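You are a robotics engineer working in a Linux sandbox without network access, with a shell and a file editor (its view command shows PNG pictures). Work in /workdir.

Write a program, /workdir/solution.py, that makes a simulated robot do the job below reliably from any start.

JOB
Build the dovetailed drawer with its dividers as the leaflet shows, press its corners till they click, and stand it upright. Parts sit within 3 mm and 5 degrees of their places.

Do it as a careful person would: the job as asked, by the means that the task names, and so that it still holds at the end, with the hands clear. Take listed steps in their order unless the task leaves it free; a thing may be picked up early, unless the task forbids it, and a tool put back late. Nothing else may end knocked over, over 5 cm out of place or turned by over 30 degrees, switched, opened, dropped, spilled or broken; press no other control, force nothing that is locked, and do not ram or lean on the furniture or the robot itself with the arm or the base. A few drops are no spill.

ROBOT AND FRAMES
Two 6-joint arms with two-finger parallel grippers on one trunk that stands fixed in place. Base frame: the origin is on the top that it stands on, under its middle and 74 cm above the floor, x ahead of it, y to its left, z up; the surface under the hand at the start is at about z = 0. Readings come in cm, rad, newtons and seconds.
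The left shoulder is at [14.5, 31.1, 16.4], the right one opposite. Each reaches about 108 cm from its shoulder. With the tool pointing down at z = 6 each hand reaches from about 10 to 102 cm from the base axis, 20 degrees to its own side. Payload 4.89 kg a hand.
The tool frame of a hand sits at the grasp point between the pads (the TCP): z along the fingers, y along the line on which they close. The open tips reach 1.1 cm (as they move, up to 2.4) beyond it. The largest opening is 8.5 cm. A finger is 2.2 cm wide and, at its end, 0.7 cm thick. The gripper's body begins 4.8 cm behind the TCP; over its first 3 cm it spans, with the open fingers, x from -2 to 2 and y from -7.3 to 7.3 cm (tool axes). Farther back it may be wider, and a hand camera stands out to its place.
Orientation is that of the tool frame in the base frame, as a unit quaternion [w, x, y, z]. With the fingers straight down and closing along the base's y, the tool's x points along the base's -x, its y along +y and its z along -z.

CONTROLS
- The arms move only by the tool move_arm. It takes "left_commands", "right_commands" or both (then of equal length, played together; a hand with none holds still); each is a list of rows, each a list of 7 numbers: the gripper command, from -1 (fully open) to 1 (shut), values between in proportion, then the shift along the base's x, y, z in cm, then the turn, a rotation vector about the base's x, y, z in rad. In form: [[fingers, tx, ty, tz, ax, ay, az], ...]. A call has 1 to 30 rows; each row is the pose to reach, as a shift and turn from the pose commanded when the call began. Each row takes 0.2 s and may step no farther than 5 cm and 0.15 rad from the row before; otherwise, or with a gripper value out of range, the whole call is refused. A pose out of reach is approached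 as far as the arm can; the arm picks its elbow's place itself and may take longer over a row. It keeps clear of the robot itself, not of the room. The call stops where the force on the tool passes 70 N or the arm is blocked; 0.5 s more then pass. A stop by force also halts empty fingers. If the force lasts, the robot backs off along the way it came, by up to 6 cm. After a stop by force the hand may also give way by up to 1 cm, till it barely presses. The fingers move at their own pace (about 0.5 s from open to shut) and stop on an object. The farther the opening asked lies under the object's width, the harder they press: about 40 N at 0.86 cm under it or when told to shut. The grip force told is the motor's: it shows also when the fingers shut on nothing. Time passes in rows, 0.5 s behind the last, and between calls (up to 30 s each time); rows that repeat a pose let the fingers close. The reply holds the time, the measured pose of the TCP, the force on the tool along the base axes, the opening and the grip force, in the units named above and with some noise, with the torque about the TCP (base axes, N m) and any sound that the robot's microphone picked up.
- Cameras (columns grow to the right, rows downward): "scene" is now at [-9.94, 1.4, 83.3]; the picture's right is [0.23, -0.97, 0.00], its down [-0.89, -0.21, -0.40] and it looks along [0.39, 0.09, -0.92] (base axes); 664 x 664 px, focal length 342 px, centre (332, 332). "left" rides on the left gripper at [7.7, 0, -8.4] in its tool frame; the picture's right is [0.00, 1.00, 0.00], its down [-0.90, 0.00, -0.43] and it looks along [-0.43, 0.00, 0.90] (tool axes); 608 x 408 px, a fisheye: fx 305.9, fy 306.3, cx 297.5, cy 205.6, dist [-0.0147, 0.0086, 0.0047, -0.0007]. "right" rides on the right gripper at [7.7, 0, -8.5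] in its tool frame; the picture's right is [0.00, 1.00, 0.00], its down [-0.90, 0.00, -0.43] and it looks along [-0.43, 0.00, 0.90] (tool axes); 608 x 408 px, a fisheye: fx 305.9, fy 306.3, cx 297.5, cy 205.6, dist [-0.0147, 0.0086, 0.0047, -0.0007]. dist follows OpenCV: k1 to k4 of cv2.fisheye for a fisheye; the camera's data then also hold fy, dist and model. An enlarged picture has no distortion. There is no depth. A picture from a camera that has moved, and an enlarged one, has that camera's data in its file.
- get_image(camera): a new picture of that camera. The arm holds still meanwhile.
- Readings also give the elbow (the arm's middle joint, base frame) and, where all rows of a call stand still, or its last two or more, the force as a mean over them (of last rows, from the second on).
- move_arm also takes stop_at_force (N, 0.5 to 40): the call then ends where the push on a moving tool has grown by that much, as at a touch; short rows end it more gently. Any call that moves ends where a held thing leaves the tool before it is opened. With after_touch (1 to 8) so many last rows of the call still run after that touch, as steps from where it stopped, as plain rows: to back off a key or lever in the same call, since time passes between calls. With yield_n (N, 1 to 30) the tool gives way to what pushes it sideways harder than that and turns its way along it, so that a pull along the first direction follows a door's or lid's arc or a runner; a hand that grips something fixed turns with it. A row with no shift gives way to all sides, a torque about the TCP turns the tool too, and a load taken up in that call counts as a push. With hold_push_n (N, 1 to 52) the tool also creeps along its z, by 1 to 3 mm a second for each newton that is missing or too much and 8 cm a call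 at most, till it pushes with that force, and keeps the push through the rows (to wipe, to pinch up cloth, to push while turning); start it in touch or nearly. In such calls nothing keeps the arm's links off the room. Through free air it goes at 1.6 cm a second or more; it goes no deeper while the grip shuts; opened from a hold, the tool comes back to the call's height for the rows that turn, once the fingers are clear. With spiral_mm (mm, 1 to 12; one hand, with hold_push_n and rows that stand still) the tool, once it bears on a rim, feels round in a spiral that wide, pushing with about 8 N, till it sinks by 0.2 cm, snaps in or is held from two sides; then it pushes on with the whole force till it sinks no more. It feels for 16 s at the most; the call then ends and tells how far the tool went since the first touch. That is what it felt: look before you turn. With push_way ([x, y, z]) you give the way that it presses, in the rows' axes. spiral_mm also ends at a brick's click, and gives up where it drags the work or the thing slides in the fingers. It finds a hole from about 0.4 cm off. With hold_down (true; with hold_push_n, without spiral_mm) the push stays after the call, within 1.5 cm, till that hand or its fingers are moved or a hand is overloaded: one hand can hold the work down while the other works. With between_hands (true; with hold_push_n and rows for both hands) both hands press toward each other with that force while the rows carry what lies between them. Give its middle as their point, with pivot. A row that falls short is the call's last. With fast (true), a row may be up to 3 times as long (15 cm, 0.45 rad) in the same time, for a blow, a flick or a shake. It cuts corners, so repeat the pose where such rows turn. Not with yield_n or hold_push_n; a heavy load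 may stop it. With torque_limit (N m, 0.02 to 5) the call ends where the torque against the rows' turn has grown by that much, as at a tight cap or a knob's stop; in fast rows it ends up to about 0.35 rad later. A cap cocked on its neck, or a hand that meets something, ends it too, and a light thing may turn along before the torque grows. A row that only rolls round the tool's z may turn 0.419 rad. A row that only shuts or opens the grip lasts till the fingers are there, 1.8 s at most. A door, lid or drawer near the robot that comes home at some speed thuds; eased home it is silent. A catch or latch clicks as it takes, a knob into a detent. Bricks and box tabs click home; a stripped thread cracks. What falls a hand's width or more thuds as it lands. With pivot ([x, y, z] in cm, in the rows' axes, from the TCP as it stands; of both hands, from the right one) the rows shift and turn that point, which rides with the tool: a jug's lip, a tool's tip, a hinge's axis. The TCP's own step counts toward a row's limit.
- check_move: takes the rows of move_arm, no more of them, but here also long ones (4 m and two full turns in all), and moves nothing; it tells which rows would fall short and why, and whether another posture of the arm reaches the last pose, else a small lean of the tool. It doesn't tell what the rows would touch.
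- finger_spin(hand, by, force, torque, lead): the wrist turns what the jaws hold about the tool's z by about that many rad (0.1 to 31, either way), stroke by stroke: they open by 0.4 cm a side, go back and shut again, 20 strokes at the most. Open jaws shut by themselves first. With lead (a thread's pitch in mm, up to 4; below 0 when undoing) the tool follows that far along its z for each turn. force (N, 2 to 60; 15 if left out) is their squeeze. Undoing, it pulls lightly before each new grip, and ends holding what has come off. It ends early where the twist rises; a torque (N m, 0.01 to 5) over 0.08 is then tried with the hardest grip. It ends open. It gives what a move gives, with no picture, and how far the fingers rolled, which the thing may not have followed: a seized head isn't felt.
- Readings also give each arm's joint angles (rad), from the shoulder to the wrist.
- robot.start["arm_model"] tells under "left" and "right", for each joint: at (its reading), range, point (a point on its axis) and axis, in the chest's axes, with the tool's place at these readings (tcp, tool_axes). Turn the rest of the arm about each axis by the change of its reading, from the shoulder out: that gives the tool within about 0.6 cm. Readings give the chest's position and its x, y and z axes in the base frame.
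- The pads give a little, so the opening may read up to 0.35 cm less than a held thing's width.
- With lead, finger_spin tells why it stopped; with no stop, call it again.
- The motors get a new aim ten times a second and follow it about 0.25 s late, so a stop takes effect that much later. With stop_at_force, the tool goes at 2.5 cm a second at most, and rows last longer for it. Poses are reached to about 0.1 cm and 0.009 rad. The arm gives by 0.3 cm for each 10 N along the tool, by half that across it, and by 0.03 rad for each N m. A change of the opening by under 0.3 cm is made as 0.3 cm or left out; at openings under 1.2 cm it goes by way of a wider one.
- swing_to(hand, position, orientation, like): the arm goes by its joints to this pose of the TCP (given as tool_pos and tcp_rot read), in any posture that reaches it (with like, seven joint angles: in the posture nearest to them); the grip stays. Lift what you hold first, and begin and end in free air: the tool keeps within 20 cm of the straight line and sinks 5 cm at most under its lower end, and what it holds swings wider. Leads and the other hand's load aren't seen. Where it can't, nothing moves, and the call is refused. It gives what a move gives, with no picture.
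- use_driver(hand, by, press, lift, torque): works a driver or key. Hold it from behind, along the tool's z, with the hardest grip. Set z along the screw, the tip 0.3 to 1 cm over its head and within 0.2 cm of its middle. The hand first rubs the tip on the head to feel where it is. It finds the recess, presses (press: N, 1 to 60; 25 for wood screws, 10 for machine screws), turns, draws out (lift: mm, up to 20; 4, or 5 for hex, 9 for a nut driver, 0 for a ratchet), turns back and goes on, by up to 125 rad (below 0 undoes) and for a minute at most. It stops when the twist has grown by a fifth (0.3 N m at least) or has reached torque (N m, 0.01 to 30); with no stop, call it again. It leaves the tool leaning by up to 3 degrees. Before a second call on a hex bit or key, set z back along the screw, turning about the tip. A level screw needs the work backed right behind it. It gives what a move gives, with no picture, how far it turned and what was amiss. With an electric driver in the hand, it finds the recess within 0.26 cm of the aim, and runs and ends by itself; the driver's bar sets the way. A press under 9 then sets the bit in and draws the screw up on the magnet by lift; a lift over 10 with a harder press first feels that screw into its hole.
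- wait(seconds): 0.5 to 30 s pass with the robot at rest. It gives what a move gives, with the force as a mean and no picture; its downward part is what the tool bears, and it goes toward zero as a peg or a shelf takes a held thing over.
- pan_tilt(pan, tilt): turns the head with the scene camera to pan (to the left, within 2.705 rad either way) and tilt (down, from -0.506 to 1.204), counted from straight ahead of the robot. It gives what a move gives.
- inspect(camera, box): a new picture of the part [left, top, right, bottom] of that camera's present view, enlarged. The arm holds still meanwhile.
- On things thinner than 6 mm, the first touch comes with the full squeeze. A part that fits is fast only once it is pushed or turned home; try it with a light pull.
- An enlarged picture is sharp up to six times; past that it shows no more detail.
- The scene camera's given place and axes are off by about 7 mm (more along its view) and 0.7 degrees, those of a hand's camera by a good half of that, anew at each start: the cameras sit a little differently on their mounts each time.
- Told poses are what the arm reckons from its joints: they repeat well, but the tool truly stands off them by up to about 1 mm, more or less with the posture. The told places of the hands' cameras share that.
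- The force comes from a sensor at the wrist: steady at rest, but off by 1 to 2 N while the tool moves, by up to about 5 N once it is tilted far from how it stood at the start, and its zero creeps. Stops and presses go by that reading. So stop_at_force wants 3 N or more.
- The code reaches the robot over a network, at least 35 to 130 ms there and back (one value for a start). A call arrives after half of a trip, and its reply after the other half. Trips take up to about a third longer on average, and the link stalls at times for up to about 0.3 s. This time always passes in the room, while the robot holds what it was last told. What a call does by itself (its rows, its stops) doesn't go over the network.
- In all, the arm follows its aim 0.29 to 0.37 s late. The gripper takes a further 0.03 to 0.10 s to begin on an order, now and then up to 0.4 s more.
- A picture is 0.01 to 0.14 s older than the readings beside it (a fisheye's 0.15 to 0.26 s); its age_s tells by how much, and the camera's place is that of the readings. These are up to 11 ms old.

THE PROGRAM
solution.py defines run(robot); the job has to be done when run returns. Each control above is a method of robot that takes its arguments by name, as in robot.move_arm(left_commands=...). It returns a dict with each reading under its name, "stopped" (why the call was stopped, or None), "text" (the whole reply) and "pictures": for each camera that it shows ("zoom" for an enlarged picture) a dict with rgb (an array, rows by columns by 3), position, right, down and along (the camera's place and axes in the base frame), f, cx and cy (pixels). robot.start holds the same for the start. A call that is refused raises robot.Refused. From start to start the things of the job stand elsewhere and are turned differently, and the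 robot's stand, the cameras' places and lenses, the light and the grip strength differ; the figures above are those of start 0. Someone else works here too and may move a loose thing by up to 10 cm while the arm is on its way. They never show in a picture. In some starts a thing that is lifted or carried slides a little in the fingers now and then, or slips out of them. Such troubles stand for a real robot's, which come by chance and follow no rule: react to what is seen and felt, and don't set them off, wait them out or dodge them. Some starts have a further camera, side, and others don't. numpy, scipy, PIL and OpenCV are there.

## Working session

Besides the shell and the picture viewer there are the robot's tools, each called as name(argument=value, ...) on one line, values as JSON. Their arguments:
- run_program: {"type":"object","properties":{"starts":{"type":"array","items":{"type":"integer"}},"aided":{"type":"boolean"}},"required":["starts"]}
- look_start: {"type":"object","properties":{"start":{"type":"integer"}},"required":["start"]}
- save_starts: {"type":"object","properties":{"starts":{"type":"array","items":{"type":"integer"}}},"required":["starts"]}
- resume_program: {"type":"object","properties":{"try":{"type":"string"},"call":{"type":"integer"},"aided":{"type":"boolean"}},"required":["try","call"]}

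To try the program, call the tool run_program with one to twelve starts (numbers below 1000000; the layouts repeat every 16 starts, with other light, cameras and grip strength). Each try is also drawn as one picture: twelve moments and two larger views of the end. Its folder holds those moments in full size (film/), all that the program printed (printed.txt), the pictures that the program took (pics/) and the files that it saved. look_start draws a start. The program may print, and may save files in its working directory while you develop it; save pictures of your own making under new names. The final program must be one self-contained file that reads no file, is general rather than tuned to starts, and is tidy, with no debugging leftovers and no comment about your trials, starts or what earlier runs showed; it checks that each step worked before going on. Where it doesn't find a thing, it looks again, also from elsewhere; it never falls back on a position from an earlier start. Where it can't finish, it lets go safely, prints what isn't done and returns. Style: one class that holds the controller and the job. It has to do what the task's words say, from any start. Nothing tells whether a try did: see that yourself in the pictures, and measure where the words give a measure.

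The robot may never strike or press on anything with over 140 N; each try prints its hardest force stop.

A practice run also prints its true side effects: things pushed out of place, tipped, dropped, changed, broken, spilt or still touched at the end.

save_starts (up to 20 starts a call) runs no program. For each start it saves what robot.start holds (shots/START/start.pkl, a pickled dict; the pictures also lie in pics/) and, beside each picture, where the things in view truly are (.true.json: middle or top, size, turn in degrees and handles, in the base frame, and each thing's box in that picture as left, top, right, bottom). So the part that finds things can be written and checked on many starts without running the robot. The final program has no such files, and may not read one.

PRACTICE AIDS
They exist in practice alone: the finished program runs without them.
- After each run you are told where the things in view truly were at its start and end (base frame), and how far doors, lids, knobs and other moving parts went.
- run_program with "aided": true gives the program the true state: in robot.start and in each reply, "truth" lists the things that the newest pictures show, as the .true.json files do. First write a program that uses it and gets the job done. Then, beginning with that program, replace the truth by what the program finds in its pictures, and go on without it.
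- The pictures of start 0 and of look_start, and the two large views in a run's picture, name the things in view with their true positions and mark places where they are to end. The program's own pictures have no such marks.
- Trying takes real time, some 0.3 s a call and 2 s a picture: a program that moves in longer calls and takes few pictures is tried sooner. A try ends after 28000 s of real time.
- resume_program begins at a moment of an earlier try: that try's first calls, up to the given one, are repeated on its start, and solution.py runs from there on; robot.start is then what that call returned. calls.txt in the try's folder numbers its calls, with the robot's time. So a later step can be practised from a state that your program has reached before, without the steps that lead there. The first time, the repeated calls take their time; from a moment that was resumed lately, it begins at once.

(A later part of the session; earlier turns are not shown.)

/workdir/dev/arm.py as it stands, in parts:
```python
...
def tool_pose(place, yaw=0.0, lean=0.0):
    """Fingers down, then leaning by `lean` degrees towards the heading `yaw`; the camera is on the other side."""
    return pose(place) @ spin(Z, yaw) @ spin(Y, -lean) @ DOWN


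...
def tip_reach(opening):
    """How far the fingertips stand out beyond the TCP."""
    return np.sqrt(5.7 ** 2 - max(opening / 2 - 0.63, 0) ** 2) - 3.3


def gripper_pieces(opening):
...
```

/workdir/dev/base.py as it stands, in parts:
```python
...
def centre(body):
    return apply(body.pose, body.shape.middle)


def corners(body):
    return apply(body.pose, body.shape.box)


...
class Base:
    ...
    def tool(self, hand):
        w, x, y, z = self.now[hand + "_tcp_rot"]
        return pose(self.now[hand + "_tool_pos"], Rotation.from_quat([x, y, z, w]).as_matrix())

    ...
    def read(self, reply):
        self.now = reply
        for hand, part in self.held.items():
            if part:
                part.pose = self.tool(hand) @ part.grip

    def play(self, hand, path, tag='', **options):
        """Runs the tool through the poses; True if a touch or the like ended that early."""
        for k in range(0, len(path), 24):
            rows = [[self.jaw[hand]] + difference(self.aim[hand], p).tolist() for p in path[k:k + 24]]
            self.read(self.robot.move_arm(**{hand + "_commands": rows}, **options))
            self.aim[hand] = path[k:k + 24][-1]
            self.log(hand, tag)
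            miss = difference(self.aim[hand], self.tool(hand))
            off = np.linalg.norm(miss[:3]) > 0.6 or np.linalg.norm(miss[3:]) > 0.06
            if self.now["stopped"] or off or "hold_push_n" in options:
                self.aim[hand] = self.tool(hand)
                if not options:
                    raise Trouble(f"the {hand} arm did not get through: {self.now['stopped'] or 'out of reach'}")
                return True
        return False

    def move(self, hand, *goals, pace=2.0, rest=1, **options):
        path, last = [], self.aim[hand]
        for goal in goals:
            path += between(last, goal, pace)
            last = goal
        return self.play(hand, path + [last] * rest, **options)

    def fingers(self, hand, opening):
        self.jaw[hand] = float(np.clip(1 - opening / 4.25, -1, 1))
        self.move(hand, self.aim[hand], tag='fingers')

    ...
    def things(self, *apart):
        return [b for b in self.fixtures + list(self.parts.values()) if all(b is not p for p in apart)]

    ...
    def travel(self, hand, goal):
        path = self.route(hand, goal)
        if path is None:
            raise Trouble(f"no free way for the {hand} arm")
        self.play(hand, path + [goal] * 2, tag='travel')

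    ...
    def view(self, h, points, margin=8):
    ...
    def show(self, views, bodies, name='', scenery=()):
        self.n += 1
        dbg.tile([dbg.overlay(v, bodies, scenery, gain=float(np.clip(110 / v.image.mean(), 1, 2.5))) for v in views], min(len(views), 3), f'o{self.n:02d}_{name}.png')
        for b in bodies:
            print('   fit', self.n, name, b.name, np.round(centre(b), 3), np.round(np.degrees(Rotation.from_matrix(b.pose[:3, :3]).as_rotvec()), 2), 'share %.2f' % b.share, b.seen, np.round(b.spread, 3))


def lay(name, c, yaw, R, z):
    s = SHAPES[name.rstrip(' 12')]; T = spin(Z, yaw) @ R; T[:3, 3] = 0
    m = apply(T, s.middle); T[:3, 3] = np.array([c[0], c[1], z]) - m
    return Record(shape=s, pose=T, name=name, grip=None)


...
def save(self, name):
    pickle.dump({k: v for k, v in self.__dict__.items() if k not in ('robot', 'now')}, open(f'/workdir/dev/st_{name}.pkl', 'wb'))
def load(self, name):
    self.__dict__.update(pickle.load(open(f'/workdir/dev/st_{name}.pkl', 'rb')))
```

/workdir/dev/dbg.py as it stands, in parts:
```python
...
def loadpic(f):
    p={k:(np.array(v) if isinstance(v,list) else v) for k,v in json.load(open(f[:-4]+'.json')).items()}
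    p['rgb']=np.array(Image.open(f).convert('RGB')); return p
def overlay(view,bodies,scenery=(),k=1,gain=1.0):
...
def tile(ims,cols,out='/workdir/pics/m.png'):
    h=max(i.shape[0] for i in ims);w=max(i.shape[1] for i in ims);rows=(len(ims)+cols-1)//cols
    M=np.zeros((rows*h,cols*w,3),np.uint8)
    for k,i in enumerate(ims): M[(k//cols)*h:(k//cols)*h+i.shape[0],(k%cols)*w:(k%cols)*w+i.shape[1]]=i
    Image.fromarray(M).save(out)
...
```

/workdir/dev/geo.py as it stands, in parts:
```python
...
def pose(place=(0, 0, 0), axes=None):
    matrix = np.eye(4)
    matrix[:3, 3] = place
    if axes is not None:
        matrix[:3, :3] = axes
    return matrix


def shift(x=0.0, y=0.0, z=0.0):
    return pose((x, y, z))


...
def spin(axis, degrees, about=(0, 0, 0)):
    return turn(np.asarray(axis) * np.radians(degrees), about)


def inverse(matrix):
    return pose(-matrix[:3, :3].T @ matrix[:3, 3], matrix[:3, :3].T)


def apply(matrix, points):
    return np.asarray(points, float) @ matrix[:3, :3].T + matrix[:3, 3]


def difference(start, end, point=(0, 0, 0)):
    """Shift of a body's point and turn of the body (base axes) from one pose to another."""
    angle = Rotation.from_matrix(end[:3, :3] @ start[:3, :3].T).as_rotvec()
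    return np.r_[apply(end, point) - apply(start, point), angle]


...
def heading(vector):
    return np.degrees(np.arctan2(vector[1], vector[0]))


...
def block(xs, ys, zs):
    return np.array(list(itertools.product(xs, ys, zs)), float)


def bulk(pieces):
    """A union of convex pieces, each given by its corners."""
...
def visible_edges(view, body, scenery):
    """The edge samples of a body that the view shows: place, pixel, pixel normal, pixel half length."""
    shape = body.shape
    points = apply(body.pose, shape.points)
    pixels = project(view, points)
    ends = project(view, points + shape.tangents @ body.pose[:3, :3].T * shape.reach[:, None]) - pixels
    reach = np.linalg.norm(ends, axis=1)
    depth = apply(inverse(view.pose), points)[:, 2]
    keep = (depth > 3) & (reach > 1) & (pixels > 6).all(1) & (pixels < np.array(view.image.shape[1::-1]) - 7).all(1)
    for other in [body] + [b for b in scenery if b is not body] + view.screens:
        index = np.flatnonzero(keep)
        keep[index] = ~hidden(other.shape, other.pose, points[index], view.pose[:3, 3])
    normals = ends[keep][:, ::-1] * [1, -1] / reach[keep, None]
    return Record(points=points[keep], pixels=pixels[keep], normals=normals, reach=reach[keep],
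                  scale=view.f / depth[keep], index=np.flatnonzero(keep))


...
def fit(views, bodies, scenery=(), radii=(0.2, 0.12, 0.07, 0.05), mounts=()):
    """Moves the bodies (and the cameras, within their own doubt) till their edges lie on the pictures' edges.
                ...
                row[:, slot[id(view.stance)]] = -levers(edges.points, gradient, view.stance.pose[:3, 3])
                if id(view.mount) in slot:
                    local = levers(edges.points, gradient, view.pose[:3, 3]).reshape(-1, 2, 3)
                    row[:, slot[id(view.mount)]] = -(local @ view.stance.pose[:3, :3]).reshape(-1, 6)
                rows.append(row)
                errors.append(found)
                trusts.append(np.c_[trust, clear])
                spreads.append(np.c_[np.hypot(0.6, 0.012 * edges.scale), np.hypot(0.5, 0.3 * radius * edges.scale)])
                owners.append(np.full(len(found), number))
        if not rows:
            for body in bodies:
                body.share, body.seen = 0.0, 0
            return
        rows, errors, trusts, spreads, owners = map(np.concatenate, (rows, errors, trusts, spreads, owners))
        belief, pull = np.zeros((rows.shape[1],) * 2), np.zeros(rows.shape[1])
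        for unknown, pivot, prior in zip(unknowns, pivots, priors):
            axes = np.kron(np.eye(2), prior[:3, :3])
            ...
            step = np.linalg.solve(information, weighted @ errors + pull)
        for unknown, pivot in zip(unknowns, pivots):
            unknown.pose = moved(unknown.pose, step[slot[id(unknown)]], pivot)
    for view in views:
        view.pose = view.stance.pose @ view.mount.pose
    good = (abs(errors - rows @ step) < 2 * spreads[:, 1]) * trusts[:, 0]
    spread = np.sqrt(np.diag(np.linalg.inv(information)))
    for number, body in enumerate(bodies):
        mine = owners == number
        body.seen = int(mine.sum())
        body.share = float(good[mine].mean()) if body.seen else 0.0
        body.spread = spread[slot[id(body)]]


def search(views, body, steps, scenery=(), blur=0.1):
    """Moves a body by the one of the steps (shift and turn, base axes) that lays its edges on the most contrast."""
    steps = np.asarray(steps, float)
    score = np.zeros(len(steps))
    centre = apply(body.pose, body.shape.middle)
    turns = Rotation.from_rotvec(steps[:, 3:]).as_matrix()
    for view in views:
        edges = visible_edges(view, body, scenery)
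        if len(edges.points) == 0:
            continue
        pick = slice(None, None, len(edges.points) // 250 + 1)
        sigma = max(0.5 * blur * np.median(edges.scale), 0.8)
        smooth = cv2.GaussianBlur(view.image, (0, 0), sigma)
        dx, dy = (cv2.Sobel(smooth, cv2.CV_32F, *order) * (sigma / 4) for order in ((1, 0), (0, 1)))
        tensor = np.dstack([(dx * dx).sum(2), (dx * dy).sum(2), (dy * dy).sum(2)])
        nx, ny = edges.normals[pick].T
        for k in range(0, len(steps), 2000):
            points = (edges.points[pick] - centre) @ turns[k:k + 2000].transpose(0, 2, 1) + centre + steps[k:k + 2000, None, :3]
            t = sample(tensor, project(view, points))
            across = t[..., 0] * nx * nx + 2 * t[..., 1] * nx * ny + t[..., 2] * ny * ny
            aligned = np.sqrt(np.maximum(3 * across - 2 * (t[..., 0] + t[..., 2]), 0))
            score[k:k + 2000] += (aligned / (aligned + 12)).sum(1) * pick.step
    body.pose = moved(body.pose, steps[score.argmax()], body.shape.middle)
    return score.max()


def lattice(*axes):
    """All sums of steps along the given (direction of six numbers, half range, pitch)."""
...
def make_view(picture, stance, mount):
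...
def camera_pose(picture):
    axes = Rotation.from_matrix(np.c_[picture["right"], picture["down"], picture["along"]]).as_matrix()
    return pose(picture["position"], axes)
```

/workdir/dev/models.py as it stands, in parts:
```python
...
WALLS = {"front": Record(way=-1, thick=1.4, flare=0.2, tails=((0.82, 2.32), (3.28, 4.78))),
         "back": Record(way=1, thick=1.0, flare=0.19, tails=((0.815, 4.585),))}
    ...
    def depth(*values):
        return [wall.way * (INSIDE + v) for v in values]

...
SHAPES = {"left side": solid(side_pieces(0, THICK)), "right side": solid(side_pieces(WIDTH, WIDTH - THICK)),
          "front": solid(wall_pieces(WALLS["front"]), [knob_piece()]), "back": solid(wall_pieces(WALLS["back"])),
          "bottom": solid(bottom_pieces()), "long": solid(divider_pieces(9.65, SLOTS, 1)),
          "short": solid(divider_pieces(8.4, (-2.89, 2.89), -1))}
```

```bash
cd /workdir/dev; cat >> geo.py <<'EOF'


def union(members):
    """One solid out of several, each given with its pose."""
    most = max(shape.planes.shape[1] for shape, _ in members)
    planes = [np.pad(shape.planes @ inverse(place), ((0, 0), (0, most - shape.planes.shape[1]), (0, 0)), "edge")
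              for shape, place in members]
    box = np.vstack([apply(place, shape.box) for shape, place in members])
    return Record(planes=np.vstack(planes), box=block(*zip(box.min(0), box.max(0))), middle=(box.min(0) + box.max(0)) / 2,
                  points=np.vstack([apply(place, shape.points) for shape, place in members]),
                  tangents=np.vstack([shape.tangents @ place[:3, :3].T for shape, place in members]),
                  reach=np.concatenate([shape.reach for shape, _ in members]))
EOF
cat >> arm.py <<'EOF'


def pinch(point, yaw, lean, width):
    """The tool pose whose fingertips, shut on this width, reach down to the point."""
    return shift(z=1.1 * abs(np.sin(np.radians(lean)))) @ tool_pose(point, yaw, lean) @ shift(z=-tip_reach(width))
EOF
cat > job.py <<'EOF'
from base import *
np.set_printoptions(precision=3,suppress=True,linewidth=170)
I=np.eye(4)
def long_axis(part):
    return part.pose[:3, np.ptp(part.shape.box, axis=0).argmax()]
class Job(Base):
    def doubt(self, part, slide, rise, tilt, yaw):
        up = abs(part.pose[2, :3]) > 0.7
        part.doubt = np.r_[np.where(up, rise, slide), np.where(up, yaw, tilt)]
        part.told = part.pose

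    def refit(self, hand, part, name=''):
        v = self.view(hand, corners(part), 20)
        self.doubt(part, .5, .02, .004, .05)
        fit([v], [part], self.things(), radii=(.35, .2, .12, .07, .05)); self.show([v], [part], name, self.things())

    def take(self, hand, part, grasp_of, opening):
        self.fingers(hand, opening)
        self.travel(hand, shift(z=10) @ grasp_of(part))
        self.refit(hand, part, 'far')
        self.move(hand, shift(z=3) @ grasp_of(part), rest=2)
        self.refit(hand, part, 'near')
        self.move(hand, grasp_of(part), pace=.5, stop_at_force=6)
        self.fingers(hand, 0)
        part.grip = inverse(self.tool(hand)) @ part.pose; self.held[hand] = part
        self.move(hand, shift(z=4) @ self.aim[hand], pace=1, rest=2)
        v = self.view(hand, corners(part), 20); self.doubt(part, .15, .1, .015, .015)
        fit([v], [part]); self.show([v], [part], 'held')
        print('grip change', difference(self.tool(hand) @ part.grip, part.pose, part.shape.middle))
        part.grip = inverse(self.tool(hand)) @ part.pose

    def release(self, hand, opening, back=5):
        self.move(hand, self.tool(hand), pace=.3, rest=0); self.fingers(hand, opening); self.held[hand] = None
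        self.move(hand, self.aim[hand] @ shift(z=-back), pace=1)

    def look(self, hand, part, spots, name, seat=I):
        d = self.drawer
        views = [self.view(h, apply(d.pose, box), 15) for h, box in spots]
        others = {}
        for (h, _), v in zip(spots, views):
            if h != hand: v.stance.doubt = [.07] * 3 + [.002] * 3
        self.doubt(d, .3, .02, .003, .02); self.doubt(part, .1, .1, .01, .01)
        fit(views, [part, d]); self.show(views, [part, d], name)
        print('rel', difference(seat, inverse(d.pose) @ part.pose, part.shape.middle))
        if self.held[hand]: part.grip = inverse(self.tool(hand)) @ part.pose

    def press(self, hand, limit=35):
        for k in range(10):
            self.move(hand, shift(z=-.2) @ self.aim[hand], pace=.1, rest=2, tag='press')
            if abs(self.now[hand + '_force'][2]) > limit or 'heard' in self.now: break

    def join(self, part, seat=I):
        self.members.append((part.shape, seat)); self.drawer.shape = union(self.members); del self.parts[part.name]

    def wall(self, name):
        h, p, d = 'left', self.parts[name], self.drawer
        self.take(h, p, lambda p: pinch([*(centre(p) - 2.5 * p.pose[:3, 2])[:2], .12], heading(p.pose[:3, 2]), -45, 5.6), 6.8)
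        self.travel(h, shift(z=4) @ d.pose @ inverse(p.grip))
        self.move(h, shift(z=1.4) @ d.pose @ inverse(p.grip), pace=1, rest=3)
        w = WALLS[name].way
        spots = [(h, block((w * 8, w * 11), (0, 5.6), (0, 4))), (h, block((w * 2, w * 11), (0, 5.6), (0, 10)))]
        self.look(h, p, spots, 'hover')
        self.move(h, shift(z=1.2) @ d.pose @ inverse(p.grip), pace=.3, rest=4)
        self.look(h, p, spots, 'hover')
        self.move(h, shift(z=-1.5) @ self.aim[h], pace=.1, stop_at_force=5, tag='down')
        self.press(h)
        self.look(h, p, spots, 'pressed')
        self.release(h, 7.5); self.join(p)
EOF
cd ..; cat > solution.py <<'EOF'
import sys
sys.path.insert(0,'/workdir/dev')
from job import *
def run(robot):
    s=Job(robot); h='left'
    s.mount,side=pickle.load(open('/workdir/dev/state0.pkl','rb')); side.name='left side'; side.grip=None
    s.parts={p.name:p for p in [side,lay('front',[30.27,31.47],-1.3,spin(Y,90),.7),lay('back',[29.09,40.94],6.1,spin(Y,90),.5),lay('right side',[17.3,54.7],137,I,.5),
        lay('bottom',[45.28,-27.33],101,spin(X,1.2),9.85),lay('long 1',[21.12,-14.09],13.05,I,2.9),lay('long 2',[21.98,-17.85],13.05,I,2.9),lay('short 1',[22.87,-21.52],13.05,I,2.9),lay('short 2',[23.72,-25.28],13.05,I,2.9)]}
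    s.fixtures=[Record(shape=bulk([np.vstack([block((-9.65,9.65),(-21,21),[0]),block([0],(-21,21),[26.5])])]),pose=shift(62.9,20.1)@spin(Z,14))]
    s.take(h,side,lambda p:pinch([*centre(p)[:2],.32],heading(p.pose[:3,0])-180,0,5.6),7)
    site=lay('left side',[33.5,16],0,I,.7).pose
    s.travel(h,shift(z=3)@site@inverse(side.grip))
    s.move(h,shift(z=-.3)@site@inverse(side.grip),pace=.2,stop_at_force=4)
    s.release(h,7,12); side.pose=lay('left side',centre(side),heading(side.pose[:3,0]),I,.7).pose; s.refit(h,side,'laid')
    s.drawer=side; s.members=[(side.shape,I)]
    s.wall('back'); s.wall('front')
    d=s.drawer
    s.travel(h,d.pose@tool_pose([0,12,20],90,-45))
    v=s.view(h,corners(d),20)
    ps=[Record(shape=SHAPES[n],pose=d.pose,name=n) for n in ('left side','front','back')]
    for p in ps: p.doubt=[.2,.2,.02,.02,.02,.02]
    s.travel(h,d.pose@tool_pose([0,22,20],90,-60)); v2=s.view(h,corners(d),20)
    fit([v,v2],ps); s.show([v,v2],ps,'frame')
    print('rel',difference(ps[0].pose,ps[1].pose,(-10,2.8,18.5)),difference(ps[0].pose,ps[2].pose,(10,2.8,18.5)))
    save(s,'c')
EOF
```

```text
(no output)
```

resume_program(try="010_start0", call=48)

```text
start 0: the program crashed; ended at 101 s after 8 calls; force stops 0; side effects: none; picture: runs/015_start0/film.png
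truly, at the start (base frame, cm): left drawer side middle [31.9, 9.3, 0.7], turned 156.0 degrees; drawer bottom middle [45.2, -27.3, 9.9], turned 101.0 degrees; long divider middle [21.2, -14.1, 2.9], turned 13.0 degrees; short divider middle [22.8, -21.5, 2.9], turned 13.0 degrees; long divider middle [22.0, -17.8, 2.9], turned 13.0 degrees; short divider middle [23.7, -25.2, 2.9], turned 13.0 degrees; drawer front middle [30.4, 31.5, 1.5], turned -86.0 degrees; drawer back middle [29.2, 40.9, 0.5], turned -84.0 degrees; right drawer side middle [25.7, 57.0, 0.5], turned 140.0 degrees; drawer leaflet middle [62.9, 20.1, 13.3], turned -76.0 degrees; bottom holder middle [45.0, -27.3, 1.7], turned 11.0 degrees; carpenter pencil middle [70.0, 52.0, 0.4], turned 75.0 degrees; board holder middle [22.4, -19.6, 1.4], turned -77.0 degrees
truly, at the end (base frame, cm): left drawer side middle [32.0, 9.3, 0.7], turned 156.0 degrees; drawer bottom middle [45.2, -27.3, 9.9], turned 101.0 degrees; long divider middle [21.2, -14.1, 2.9], turned 13.0 degrees; short divider middle [22.8, -21.5, 2.9], turned 13.0 degrees; long divider middle [22.0, -17.8, 2.9], turned 13.0 degrees; short divider middle [23.7, -25.2, 2.9], turned 13.0 degrees; drawer front middle [30.4, 31.5, 1.5], turned -86.0 degrees; drawer back middle [29.2, 40.9, 0.5], turned -84.0 degrees; right drawer side middle [17.3, 54.7, 0.5], turned 137.0 degrees; board holder middle [22.4, -19.6, 1.4], turned -77.0 degrees; drawer leaflet middle [62.9, 20.1, 13.3], turned -76.0 degrees; bottom holder middle [45.0, -27.3, 1.7], turned 11.0 degrees
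  89.2 l fingers p[40.0, 39.96, 15.03] e[0.01, -0.02, 0.02] F[-0.2, 1.2, -0.5] T[-0.14, -0.02, -0.01] w6.99  
  92.9 l travel p[31.87, 9.31, 12.28] e[0.03, 0.03, -0.01] F[-0.1, 0.9, -0.5] T[-0.11, -0.02, -0.01] w6.99  
   fit 1 far left side [31.853  9.276  0.692] [ -0.05  -0.14 156.41] share 0.98 245 [0.013 0.012 0.013 0.003 0.002 0.   ]
  95.3 l  p[31.89, 9.26, 5.26] e[0.04, -0.02, -0.03] F[-1.4, 1.5, 0.4] T[-0.2, -0.19, 0.01] w6.99  
   fit 2 near left side [31.877  9.307  0.695] [ -0.1   -0.15 156.42] share 0.83 225 [0.012 0.011 0.012 0.003 0.002 0.   ]
  98.0 l  p[31.88, 9.25, 2.31] e[0.0, -0.06, 0.02] F[-0.5, 0.1, 0.4] T[0.0, -0.07, 0.0] w6.99  
  99.8 l fingers p[31.88, 9.25, 2.31] e[0.0, -0.06, 0.02] F[-0.6, 0.1, 0.0] T[0.0, -0.13, 0.0] w5.59  
 101.3 l  p[31.91, 9.3, 6.3] e[0.03, -0.01, 0.01] F[0.2, 1.0, -0.4] T[-0.11, 0.03, -0.01] w2.05 stopped in row 6 (left hand): the held t 
Traceback (most recent call last):
  File "solution.py", line 10, in run
    s.take(h,side,lambda p:pinch([*centre(p)[:2],.32],heading(p.pose[:3,0])-180,0,5.6),7)
    ~~~~~~^^^^^^^^^^^^^^^^^^^^^^^^^^^^^^^^^^^^^^^^^^^^^^^^^^^^^^^^^^^^^^^^^^^^^^^^^^^^^^^
  File "/workdir/dev/job.py", line 26, in take
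    self.move(hand, shift(z=4) @ self.aim[hand], pace=1, rest=2)
    ~~~~~~~~~^^^^^^^^^^^^^^^^^^^^^^^^^^^^^^^^^^^^^^^^^^^^^^^^^^^
  File "/workdir/dev/base.py", line 80, in move
    return self.play(hand, path + [last] * rest, **options)
           ~~~~~~~~~^^^^^^^^^^^^^^^^^^^^^^^^^^^^^^^^^^^^^^^
  File "/workdir/dev/base.py", line 71, in play
    raise Trouble(f"the {hand} arm did not get through: {self.now['stopped'] or 'out of reach'}")
base.Trouble: the left arm did not get through: stopped in row 6 (left hand): the held thing left the tool; the commanded pose is now the measured one
```

```bash
cd /workdir; grep -E "rel|grip|press|down" runs/015_start0/printed.txt | cut -c1-200; tail -1 runs/015_start0/calls.txt
```

```text
56 101.3 s move_arm
```

```bash
cd /workdir; python3 - <<'EOF'
s=open('dev/job.py').read()
s=s.replace('''    def take(self, hand, part, grasp_of, opening):
''','''    def take(self, hand, part, grasp_of, opening):
        while True:
            old = part.pose
            try:
                return self.take1(hand, part, grasp_of, opening)
            except Trouble as t:
                print('TROUBLE', t)
                if 'left the tool' not in str(t): raise
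                self.held[hand] = None; part.pose = old

    def take1(self, hand, part, grasp_of, opening):
''')
open('dev/job.py','w').write(s)
EOF
```

```text
(no output)
```

resume_program(try="010_start0", call=48)

```text
start 0: the program crashed; ended at 156 s after 38 calls; force stops 0; side effects: trinket back is still touched; picture: runs/016_start0/film.png
truly, at the start (base frame, cm): left drawer side middle [31.9, 9.3, 0.7], turned 156.0 degrees; drawer bottom middle [45.2, -27.3, 9.9], turned 101.0 degrees; long divider middle [21.2, -14.1, 2.9], turned 13.0 degrees; short divider middle [22.8, -21.5, 2.9], turned 13.0 degrees; long divider middle [22.0, -17.8, 2.9], turned 13.0 degrees; short divider middle [23.7, -25.2, 2.9], turned 13.0 degrees; drawer front middle [30.4, 31.5, 1.5], turned -86.0 degrees; drawer back middle [29.2, 40.9, 0.5], turned -84.0 degrees; right drawer side middle [25.7, 57.0, 0.5], turned 140.0 degrees; drawer leaflet middle [62.9, 20.1, 13.3], turned -76.0 degrees; bottom holder middle [45.0, -27.3, 1.7], turned 11.0 degrees; carpenter pencil middle [70.0, 52.0, 0.4], turned 75.0 degrees; board holder middle [22.4, -19.6, 1.4], turned -77.0 degrees
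truly, at the end (base frame, cm): left drawer side middle [33.5, 15.9, 0.7], turned 0.0 degrees; drawer bottom middle [45.2, -27.3, 9.9], turned 101.0 degrees; long divider middle [21.2, -14.1, 2.9], turned 13.0 degrees; short divider middle [22.8, -21.5, 2.9], turned 13.0 degrees; long divider middle [22.0, -17.8, 2.9], turned 13.0 degrees; short divider middle [23.7, -25.2, 2.9], turned 13.0 degrees; drawer front middle [30.4, 31.5, 1.5], turned -86.0 degrees; drawer back middle [43.9, 16.0, 10.6], turned 1.0 degrees; right drawer side middle [17.3, 54.7, 0.5], turned 137.0 degrees; drawer leaflet middle [62.9, 20.1, 13.3], turned -76.0 degrees; board holder middle [22.4, -19.6, 1.4], turned -77.0 degrees; bottom holder middle [45.0, -27.3, 1.7], turned 11.0 degrees
-2.5, -0.4, -1.6] T[0.14, -0.44, 0.01] w5.59  
 143.1 l travel p[41.5, 16.06, 12.55] e[-0.05, 0.05, 0.02] F[-3.1, -1.2, -1.0] T[0.21, -0.45, 0.09] w5.59  
 145.1 l  p[41.49, 16.06, 10.0] e[-0.06, 0.05, 0.07] F[-2.5, -0.2, 0.7] T[0.14, -0.41, 0.04] w5.59  
   fit 8 hover back [43.263 16.088 11.123] [-0.24  1.21  0.67] share 0.53 183 [0.05  0.012 0.086 0.001 0.007 0.008]
   fit 8 hover left side [33.448 15.906  0.712] [-0.01  0.06  0.4 ] share 0.80 165 [0.021 0.01  0.013 0.002 0.002 0.001]
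rel [-0.195  0.112  1.471 -0.004  0.02   0.005]
 147.7 l  p[41.7, 15.99, 9.95] e[-0.01, 0.03, 0.26] F[-3.6, 0.8, 7.1] T[0.12, -0.44, 0.06] w5.59  
   fit 9 hover back [43.386 16.072 11.113] [-0.49  0.73  0.47] share 0.46 184 [0.053 0.014 0.09  0.002 0.008 0.008]
   fit 9 hover left side [33.44  15.915  0.718] [0.02 0.02 0.38] share 0.82 168 [0.021 0.01  0.013 0.002 0.002 0.001]
rel [-0.057  0.094  1.449 -0.009  0.012  0.002]
 150.2 l down p[41.73, 15.99, 9.93] e[0.02, 0.03, 1.74] F[-2.9, -0.9, 0.6] T[0.19, -0.44, 0.05] w5.59 stopped in row 4 (left hand): the force  
 151.6 l press p[41.71, 15.98, 9.93] e[-0.02, -0.01, 0.2] F[-1.3, -0.1, 5.7] T[0.17, -0.57, -0.02] w5.59  
 153.1 l press p[41.73, 15.97, 9.93] e[0.0, -0.02, 0.4] F[-3.5, 2.9, 10.8] T[0.26, -0.52, 0.03] w5.59  
 154.7 l press p[41.77, 16.02, 9.89] e[0.04, 0.03, 0.56] F[-2.7, 0.1, 15.2] T[0.16, -0.64, 0.11] w5.59  
 156.2 l press p[41.79, 16.02, 9.86] e[0.06, 0.03, 0.73] F[-2.2, 0.1, 19.4] T[0.32, -0.72, 0.05] w5.59  
Traceback (most recent call last):
  File "solution.py", line 16, in run
    s.wall('back'); s.wall('front')
    ~~~~~~^^^^^^^^
  File "/workdir/dev/job.py", line 76, in wall
    self.press(h)
    ~~~~~~~~~~^^^
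  File "/workdir/dev/job.py", line 59, in press
    self.move(hand, shift(z=-.2) @ self.aim[hand], pace=.1, rest=2, tag='press')
    ~~~~~~~~~^^^^^^^^^^^^^^^^^^^^^^^^^^^^^^^^^^^^^^^^^^^^^^^^^^^^^^^^^^^^^^^^^^^
  File "/workdir/dev/base.py", line 80, in move
    return self.play(hand, path + [last] * rest, **options)
           ~~~~~~~~~^^^^^^^^^^^^^^^^^^^^^^^^^^^^^^^^^^^^^^^
  File "/workdir/dev/base.py", line 71, in play
    raise Trouble(f"the {hand} arm did not get through: {self.now['stopped'] or 'out of reach'}")
base.Trouble: the left arm did not get through: out of reach
```

```bash
cd /workdir; grep -E "TROUBLE|rel|grip|press|down" runs/016_start0/printed.txt | cut -c1-200; tail -1 runs/016_start0/calls.txt
```

```text
grip change [-0.019 -0.051 -0.005  0.003 -0.001 -0.001]
grip change [-0.022 -0.065 -0.028 -0.007  0.004  0.003]
rel [-0.195  0.112  1.471 -0.004  0.02   0.005]
rel [-0.057  0.094  1.449 -0.009  0.012  0.002]
 150.2 l down p[41.73, 15.99, 9.93] e[0.02, 0.03, 1.74] F[-2.9, -0.9, 0.6] T[0.19, -0.44, 0.05] w5.59 stopped in row 4 (left hand): the force  
 151.6 l press p[41.71, 15.98, 9.93] e[-0.02, -0.01, 0.2] F[-1.3, -0.1, 5.7] T[0.17, -0.57, -0.02] w5.59  
 153.1 l press p[41.73, 15.97, 9.93] e[0.0, -0.02, 0.4] F[-3.5, 2.9, 10.8] T[0.26, -0.52, 0.03] w5.59  
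 154.7 l press p[41.77, 16.02, 9.89] e[0.04, 0.03, 0.56] F[-2.7, 0.1, 15.2] T[0.16, -0.64, 0.11] w5.59  
 156.2 l press p[41.79, 16.02, 9.86] e[0.06, 0.03, 0.73] F[-2.2, 0.1, 19.4] T[0.32, -0.72, 0.05] w5.59  
    self.press(h)
  File "/workdir/dev/job.py", line 59, in press
    self.move(hand, shift(z=-.2) @ self.aim[hand], pace=.1, rest=2, tag='press')
86 156.2 s move_arm
```

```bash
cd /workdir; sed -n 20,34p runs/016_start0/printed.txt | cut -c1-170; cat runs/016_start0/calls.txt | sed -n 70,80p
```

```text
   fit 5 far back [29.114 40.9    0.486] [-4.84 89.92  4.8 ] share 0.89 185 [0.013 0.013 0.016 0.004 0.003 0.001]
 129.2 l  p[27.98, 40.74, 5.26] e[-0.03, -0.04, -0.03] F[0.1, 1.1, 0.0] T[-0.14, 0.03, 0.16] w6.73  
   fit 6 near back [29.133 40.896  0.476] [-4.9  89.98  4.8 ] share 0.83 154 [0.014 0.012 0.015 0.004 0.003 0.001]
 132.0 l  p[28.01, 40.74, 2.28] e[-0.02, -0.04, -0.01] F[-1.9, 0.8, 0.6] T[-0.1, -0.26, 0.15] w6.73  
 133.7 l fingers p[28.01, 40.74, 2.29] e[-0.02, -0.04, -0.0] F[-1.4, 1.8, 0.7] T[-0.23, -0.06, 0.26] w5.59  
 135.6 l  p[27.99, 40.75, 6.31] e[-0.04, -0.03, 0.02] F[-1.1, 1.1, -1.1] T[-0.16, -0.05, 0.15] w5.59  
   fit 7 held back [29.09  40.841  4.468] [-5.32 90.25  4.64] share 0.73 140 [0.013 0.012 0.03  0.009 0.005 0.001]
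grip change [-0.022 -0.065 -0.028 -0.007  0.004  0.003]
 141.6 l travel p[41.47, 15.99, 17.54] e[-0.08, -0.02, 0.03] F[-2.5, -0.4, -1.6] T[0.14, -0.44, 0.01] w5.59  
 143.1 l travel p[41.5, 16.06, 12.55] e[-0.05, 0.05, 0.02] F[-3.1, -1.2, -1.0] T[0.21, -0.45, 0.09] w5.59  
 145.1 l  p[41.49, 16.06, 10.0] e[-0.06, 0.05, 0.07] F[-2.5, -0.2, 0.7] T[0.14, -0.41, 0.04] w5.59  
   fit 8 hover back [43.263 16.088 11.123] [-0.24  1.21  0.67] share 0.53 183 [0.05  0.012 0.086 0.001 0.007 0.008]
   fit 8 hover left side [33.448 15.906  0.712] [-0.01  0.06  0.4 ] share 0.80 165 [0.021 0.01  0.013 0.002 0.002 0.001]
rel [-0.195  0.112  1.471 -0.004  0.02   0.005]
 147.7 l  p[41.7, 15.99, 9.95] e[-0.01, 0.03, 0.26] F[-3.6, 0.8, 7.1] T[0.12, -0.44, 0.06] w5.59  
70 132.0 s move_arm
71 133.7 s move_arm
72 135.6 s move_arm
73 135.6 s inspect
74 141.6 s move_arm
75 143.1 s move_arm
76 145.1 s move_arm
77 145.2 s inspect
78 145.3 s inspect
79 147.7 s move_arm
80 147.8 s inspect
```

View /workdir/runs/016_start0/o08_hover.png

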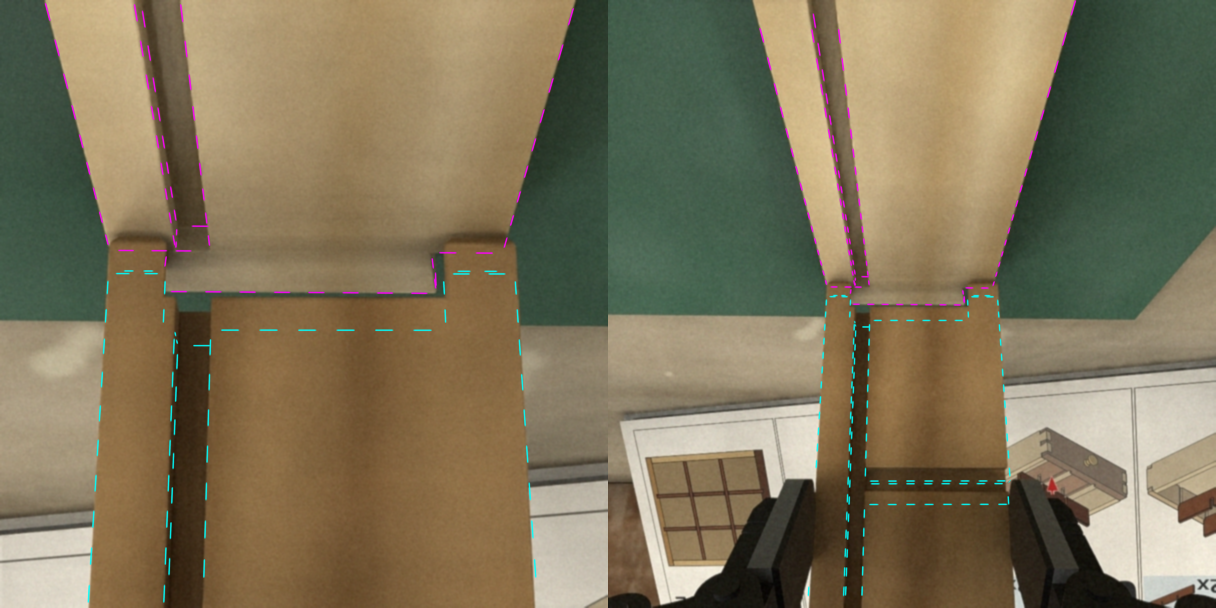

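```bash
cd /workdir/dev; python3 - <<'EOF'
s=open('geo.py').read()
s=s.replace('''                  scale=view.f / depth[keep], index=np.flatnonzero(keep))''','''                  scale=view.f / depth[keep], index=np.flatnonzero(keep), kind=abs(shape.tangents[keep]).argmax(1))


def balance(kinds):
    """Weights that keep a part's many long edges from drowning its few cross edges."""
    return 1 / np.sqrt(np.bincount(kinds)[kinds] + 10)''')
s=s.replace('''                owners.append(np.full(len(found), number))''','''                owners.append(np.c_[np.full(len(found), number), edges.kind])''')
s=s.replace('''        mine = owners == number
        body.seen = int(mine.sum())
        body.share = float(good[mine].mean()) if body.seen else 0.0''','''        mine = owners[:, 0] == number
        body.seen = int(mine.sum())
        body.share = float(np.average(good[mine], weights=balance(owners[mine, 1]))) if body.seen else 0.0''')
s=s.replace('''score[k:k + 2000] += (aligned / (aligned + 12)).sum(1) * pick.step''','''score[k:k + 2000] += (aligned / (aligned + 12)) @ balance(edges.kind)[pick] * pick.step''')
open('geo.py','w').write(s)
EOF
cat > t8.py <<'EOF'
from job import *
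import time
mount,_=pickle.load(open('state0.pkl','rb'))
vs=[]
for k in (77,78):
    p=dbg.loadpic(f'../runs/016_start0/pics/0{k}_zoom.png'); told=camera_pose(p)
    v=make_view(p,Record(pose=told,told=told,doubt=[.01]*3+[.0003]*3),mount['left']); vs.append(v)
T=tool_pose([41.49,16.06,10.0],.3,45-6.1*0)
for v in vs: v.screens=[Record(shape=bulk(gripper_pieces(5.6)),pose=T)]
d=lay('left side',[33.45,15.91],.4,I,.7); b=Record(shape=SHAPES['back'],pose=shift(z=1.4)@d.pose,name='back')
t=time.time()
x,y,z=T[:3,:3].T
search(vs,b,lattice((np.r_[x,0,0,0],1.2,.15),(np.r_[z,0,0,0],1.2,.15),(np.r_[0,0,0,y],.16,.02)),[d],blur=.15); print(time.time()-t,difference(d.pose,b.pose,b.shape.middle))
b.doubt=[.5,.08,.5,.008,.08,.008]; d.doubt=[.3,.3,.02,.003,.003,.02]
fit(vs,[b,d]); print(time.time()-t,centre(b),difference(d.pose,b.pose,b.shape.middle),difference(d.pose,b.pose,(9.8,2.8,0)),b.share,b.spread,d.share)
dbg.tile([dbg.overlay(v,[b,d]) for v in vs],2)
EOF
python3 t8.py
```

```text
Traceback (most recent call last):
  File "/workdir/dev/t8.py", line 6, in <module>
    p=dbg.loadpic(f'../runs/016_start0/pics/0{k}_zoom.png'); told=camera_pose(p)
  File "/workdir/dev/dbg.py", line 5, in loadpic
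    p={k:(np.array(v) if isinstance(v,list) else v) for k,v in json.load(open(f[:-4]+'.json')).items()}
                                                                         ~~~~^^^^^^^^^^^^^^^^
FileNotFoundError: [Errno 2] No such file or directory: '../runs/016_start0/pics/077_zoom.json'
```

```bash
cd /workdir/dev; ls ../runs/016_start0/pics | grep png | tr '\n' ' '
```

```text
066_zoom.png 068_zoom.png 073_zoom.png 081_zoom.png 086_zoom.png 088_zoom.png 093_zoom.png 098_zoom.png 099_zoom.png 101_zoom.png 102_zoom.png 
```

```bash
cd /workdir/dev; sed -i 's/for k in (77,78)/for k in (98,99)/' t8.py; python3 t8.py
```

```text
0.20748138427734375 [ 0.212  0.001  0.976 -0.     0.06  -0.   ]
0.25165367126464844 [43.608 16.06  10.658] [ 0.162  0.088  1.001 -0.001  0.078  0.003] [-0.573  0.078  1.03  -0.001  0.078  0.003] 0.7116241523673471 [0.035 0.01  0.012 0.001 0.005 0.006] 0.8282784013605969
```

View /workdir/pics/m.png

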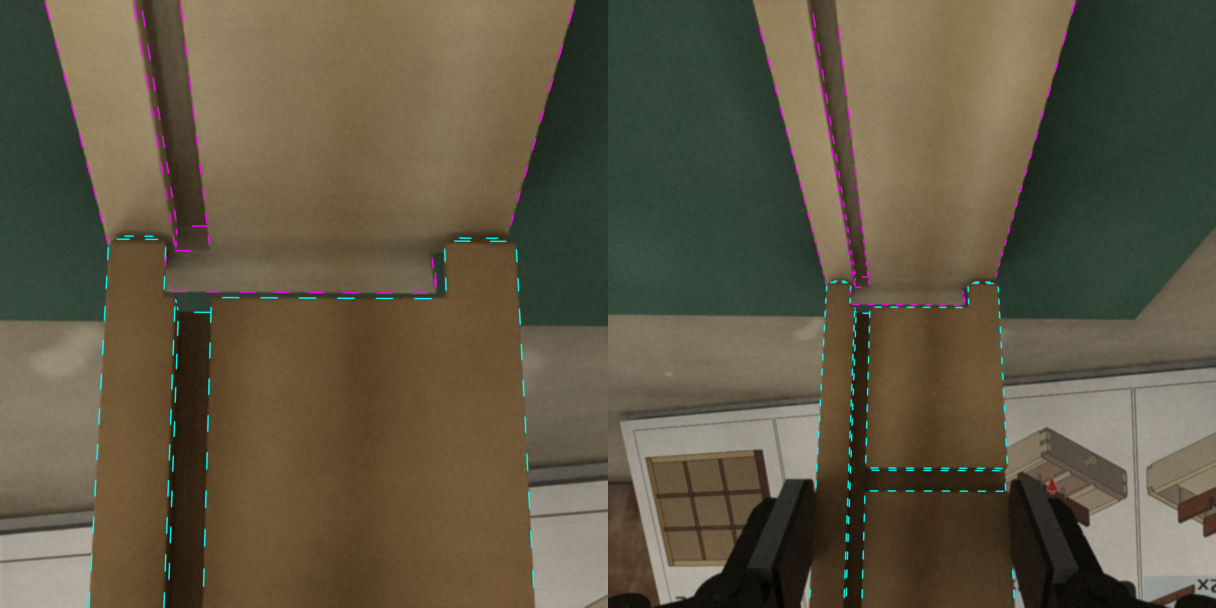

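```bash
cd /workdir; python3 - <<'EOF'
s=open('dev/job.py').read()
a=s.index('    def look('); b=s.index('    def join')
s=s[:a]+'''    def look(self, hand, part, spots, name, seat=I):
        d = self.drawer
        views = [self.view(h, apply(d.pose, box), 15) for h, box in spots]
        for (h, _), v in zip(spots, views):
            if h != hand: v.stance.doubt = [.07] * 3 + [.002] * 3
        if self.held[hand]:
            x, y, z = self.tool(hand)[:3, :3].T
            lever = np.cross(y, centre(part) - self.tool(hand)[:3, 3])
            search(views, part, lattice((np.r_[x, 0, 0, 0], 1.2, .15), (np.r_[z, 0, 0, 0], 1.2, .15), (np.r_[lever, y], .16, .016)), [d], blur=.15)
        part.doubt = [.3, .08, .3, .008, .04, .008]; part.told = part.pose
        self.doubt(d, .3, .02, .003, .02)
        fit(views, [part, d]); self.show(views, [part, d], name)
        print('rel', difference(seat, inverse(d.pose) @ part.pose, part.shape.middle))
        if self.held[hand]: part.grip = inverse(self.tool(hand)) @ part.pose

    def press(self, hand, limit=35):
        for k in range(10):
            self.move(hand, shift(z=-.2) @ self.aim[hand], pace=.1, rest=2, tag='press')
            if abs(self.now[hand + '_force'][2]) > limit or 'heard' in self.now: break

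'''+s[b:]
s=s.replace("self.move(h, shift(z=1.4) @ d.pose @ inverse(p.grip), pace=1, rest=3)","self.move(h, shift(z=2.5) @ d.pose @ inverse(p.grip), pace=1, rest=3)").replace("block((w * 8, w * 11), (0, 5.6), (0, 4))","block((w * 8, w * 11), (0, 5.6), (0, 5))").replace("shift(z=1.2) @ d.pose","shift(z=1.3) @ d.pose")
open('dev/job.py','w').write(s)
s=open('dev/base.py').read()
s=s.replace("off = np.linalg.norm(miss[:3]) > 0.6 or np.linalg.norm(miss[3:]) > 0.06","give = 0.05 * np.linalg.norm(self.now[hand + '_force'])\n            off = np.linalg.norm(miss[:3]) > 0.3 + give or np.linalg.norm(miss[3:]) > 0.03 + 0.1 * give")
open('dev/base.py','w').write(s)
EOF
```

```text
(no output)
```

resume_program(try="010_start0", call=48)

```text
start 0: the program crashed; ended at 205 s after 66 calls; force stops 0; side effects: trinket front is still touched; picture: runs/017_start0/film.png
truly, at the start (base frame, cm): left drawer side middle [31.9, 9.3, 0.7], turned 156.0 degrees; drawer bottom middle [45.2, -27.3, 9.9], turned 101.0 degrees; long divider middle [21.2, -14.1, 2.9], turned 13.0 degrees; short divider middle [22.8, -21.5, 2.9], turned 13.0 degrees; long divider middle [22.0, -17.8, 2.9], turned 13.0 degrees; short divider middle [23.7, -25.2, 2.9], turned 13.0 degrees; drawer front middle [30.4, 31.5, 1.5], turned -86.0 degrees; drawer back middle [29.2, 40.9, 0.5], turned -84.0 degrees; right drawer side middle [25.7, 57.0, 0.5], turned 140.0 degrees; drawer leaflet middle [62.9, 20.1, 13.3], turned -76.0 degrees; bottom holder middle [45.0, -27.3, 1.7], turned 11.0 degrees; carpenter pencil middle [70.0, 52.0, 0.4], turned 75.0 degrees; board holder middle [22.4, -19.6, 1.4], turned -77.0 degrees
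truly, at the end (base frame, cm): left drawer side middle [33.5, 16.0, 0.7], turned 0.0 degrees; drawer bottom middle [45.2, -27.3, 9.9], turned 101.0 degrees; long divider middle [21.2, -14.1, 2.9], turned 13.0 degrees; short divider middle [22.8, -21.5, 2.9], turned 13.0 degrees; long divider middle [22.0, -17.8, 2.9], turned 13.0 degrees; short divider middle [23.7, -25.2, 2.9], turned 13.0 degrees; drawer front middle [22.8, 15.9, 11.6], turned 0.0 degrees; drawer back middle [43.5, 16.0, 9.7], turned 0.0 degrees; right drawer side middle [17.3, 54.7, 0.5], turned 137.0 degrees; board holder middle [22.4, -19.6, 1.4], turned -77.0 degrees; drawer leaflet middle [62.9, 20.1, 13.3], turned -76.0 degrees; bottom holder middle [45.0, -27.3, 1.7], turned 11.0 degrees
.004 0.001]
 186.0 l  p[29.11, 31.47, 5.29] e[-0.02, 0.03, -0.0] F[-0.7, 1.5, 0.4] T[-0.17, -0.11, 0.2] w6.8  
   fit 14 near front [30.245 31.426  0.694] [ 1.02 89.96 -0.99] share 0.80 86 [0.02  0.012 0.016 0.004 0.003 0.001]
 188.8 l  p[29.08, 31.45, 2.31] e[-0.06, -0.0, 0.02] F[-2.0, 1.5, 0.3] T[-0.17, -0.23, 0.2] w6.8  
 190.5 l fingers p[29.09, 31.45, 2.31] e[-0.05, -0.0, 0.02] F[-1.7, 1.2, 0.3] T[-0.18, -0.15, 0.19] w5.59  
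 192.4 l  p[29.07, 31.45, 6.28] e[-0.07, -0.0, -0.01] F[-1.2, 1.8, -0.9] T[-0.21, -0.11, 0.19] w5.59  
   fit 15 held front [30.225 31.408  4.642] [ 0.91 90.   -0.85] share 0.92 65 [0.019 0.014 0.037 0.009 0.006 0.001]
grip change [-0.007 -0.015 -0.028  0.002  0.005  0.002]
 198.4 l travel p[21.96, 15.95, 19.96] e[-0.07, 0.04, -0.04] F[-2.4, -0.3, -2.2] T[0.13, -0.46, -0.02] w5.59  
 200.1 l travel p[22.02, 15.9, 12.47] e[-0.01, -0.01, -0.04] F[-2.3, -0.9, -2.2] T[0.18, -0.44, 0.06] w5.59  
 201.8 l  p[22.04, 15.94, 11.04] e[0.01, 0.03, 0.03] F[-1.7, -0.8, -1.0] T[0.17, -0.26, 0.05] w5.59  
   fit 16 hover front [23.599 15.899 12.302] [-0.17 -0.04  0.29] share 0.88 124 [0.044 0.012 0.012 0.001 0.006 0.005]
   fit 16 hover left side [33.384 15.922  9.657] [-0.   -0.15  0.2 ] share 0.92 152 [0.018 0.02  0.016 0.002 0.002 0.002]
rel [ 0.022  0.011  2.672 -0.003  0.002  0.002]
 204.5 l  p[22.05, 15.91, 10.24] e[0.02, -0.02, 0.58] F[-2.6, -0.7, -1.0] T[0.16, -0.36, 0.06] w5.59  {'left hand out of reach, approached as far as the arm can': "row 4 (row 4: the arm would meet the robot's body; short by 0.3 cm and 0.0 rad)"}
Traceback (most recent call last):
  File "solution.py", line 16, in run
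    s.wall('back'); s.wall('front')
                    ~~~~~~^^^^^^^^^
  File "/workdir/dev/job.py", line 77, in wall
    self.move(h, shift(z=1.3) @ d.pose @ inverse(p.grip), pace=.3, rest=4)
    ~~~~~~~~~^^^^^^^^^^^^^^^^^^^^^^^^^^^^^^^^^^^^^^^^^^^^^^^^^^^^^^^^^^^^^
  File "/workdir/dev/base.py", line 81, in move
    return self.play(hand, path + [last] * rest, **options)
           ~~~~~~~~~^^^^^^^^^^^^^^^^^^^^^^^^^^^^^^^^^^^^^^^
  File "/workdir/dev/base.py", line 72, in play
    raise Trouble(f"the {hand} arm did not get through: {self.now['stopped'] or 'out of reach'}")
base.Trouble: the left arm did not get through: out of reach
```

```bash
cd /workdir; grep -E "TROUBLE|rel|grip|press|down" runs/017_start0/printed.txt | cut -c1-200; tail -1 runs/017_start0/calls.txt
```

```text
TROUBLE the left arm did not get through: stopped in row 6 (left hand): the held thing left the tool; the commanded pose is now the measured one
grip change [ 0.02  -0.008 -0.026  0.003  0.    -0.   ]
grip change [ 0.021  0.016 -0.008 -0.007  0.003 -0.001]
rel [-0.019  0.008  2.59   0.     0.012  0.005]
rel [ 0.041  0.012  1.315  0.003 -0.006  0.001]
 164.4 l down p[41.61, 15.95, 8.64] e[0.05, -0.01, 0.38] F[-2.4, -0.9, 0.6] T[0.17, -0.35, 0.07] w5.59 stopped in row 15 (left hand): the force 
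 165.9 l press p[41.61, 15.97, 8.62] e[0.0, 0.02, 0.18] F[-2.2, 0.2, 5.5] T[0.15, -0.46, 0.02] w5.59  
 167.4 l press p[41.59, 15.97, 8.6] e[-0.02, 0.02, 0.36] F[-2.9, 0.3, 10.7] T[0.18, -0.49, 0.04] w5.59  
 168.9 l press p[41.63, 16.0, 8.51] e[0.02, 0.05, 0.47] F[-1.2, -0.3, 12.4] T[0.25, -0.56, 0.1] w5.59  {'heard': 'snap'}
   fit 12 pressed back [43.514 15.964  9.714] [0.02 1.15 0.41] share 0.68 201 [0.031 0.01  0.01  0.001 0.004 0.006]
   fit 12 pressed left side [33.469 15.928  0.716] [ 0.01 -0.02  0.19] share 0.80 141 [0.034 0.009 0.012 0.003 0.002 0.001]
rel [0.047 0.005 0.045 0.    0.02  0.004]
grip change [-0.007 -0.015 -0.028  0.002  0.005  0.002]
rel [ 0.022  0.011  2.672 -0.003  0.002  0.002]
    self.move(h, shift(z=1.3) @ d.pose @ inverse(p.grip), pace=.3, rest=4)
114 204.5 s move_arm
```

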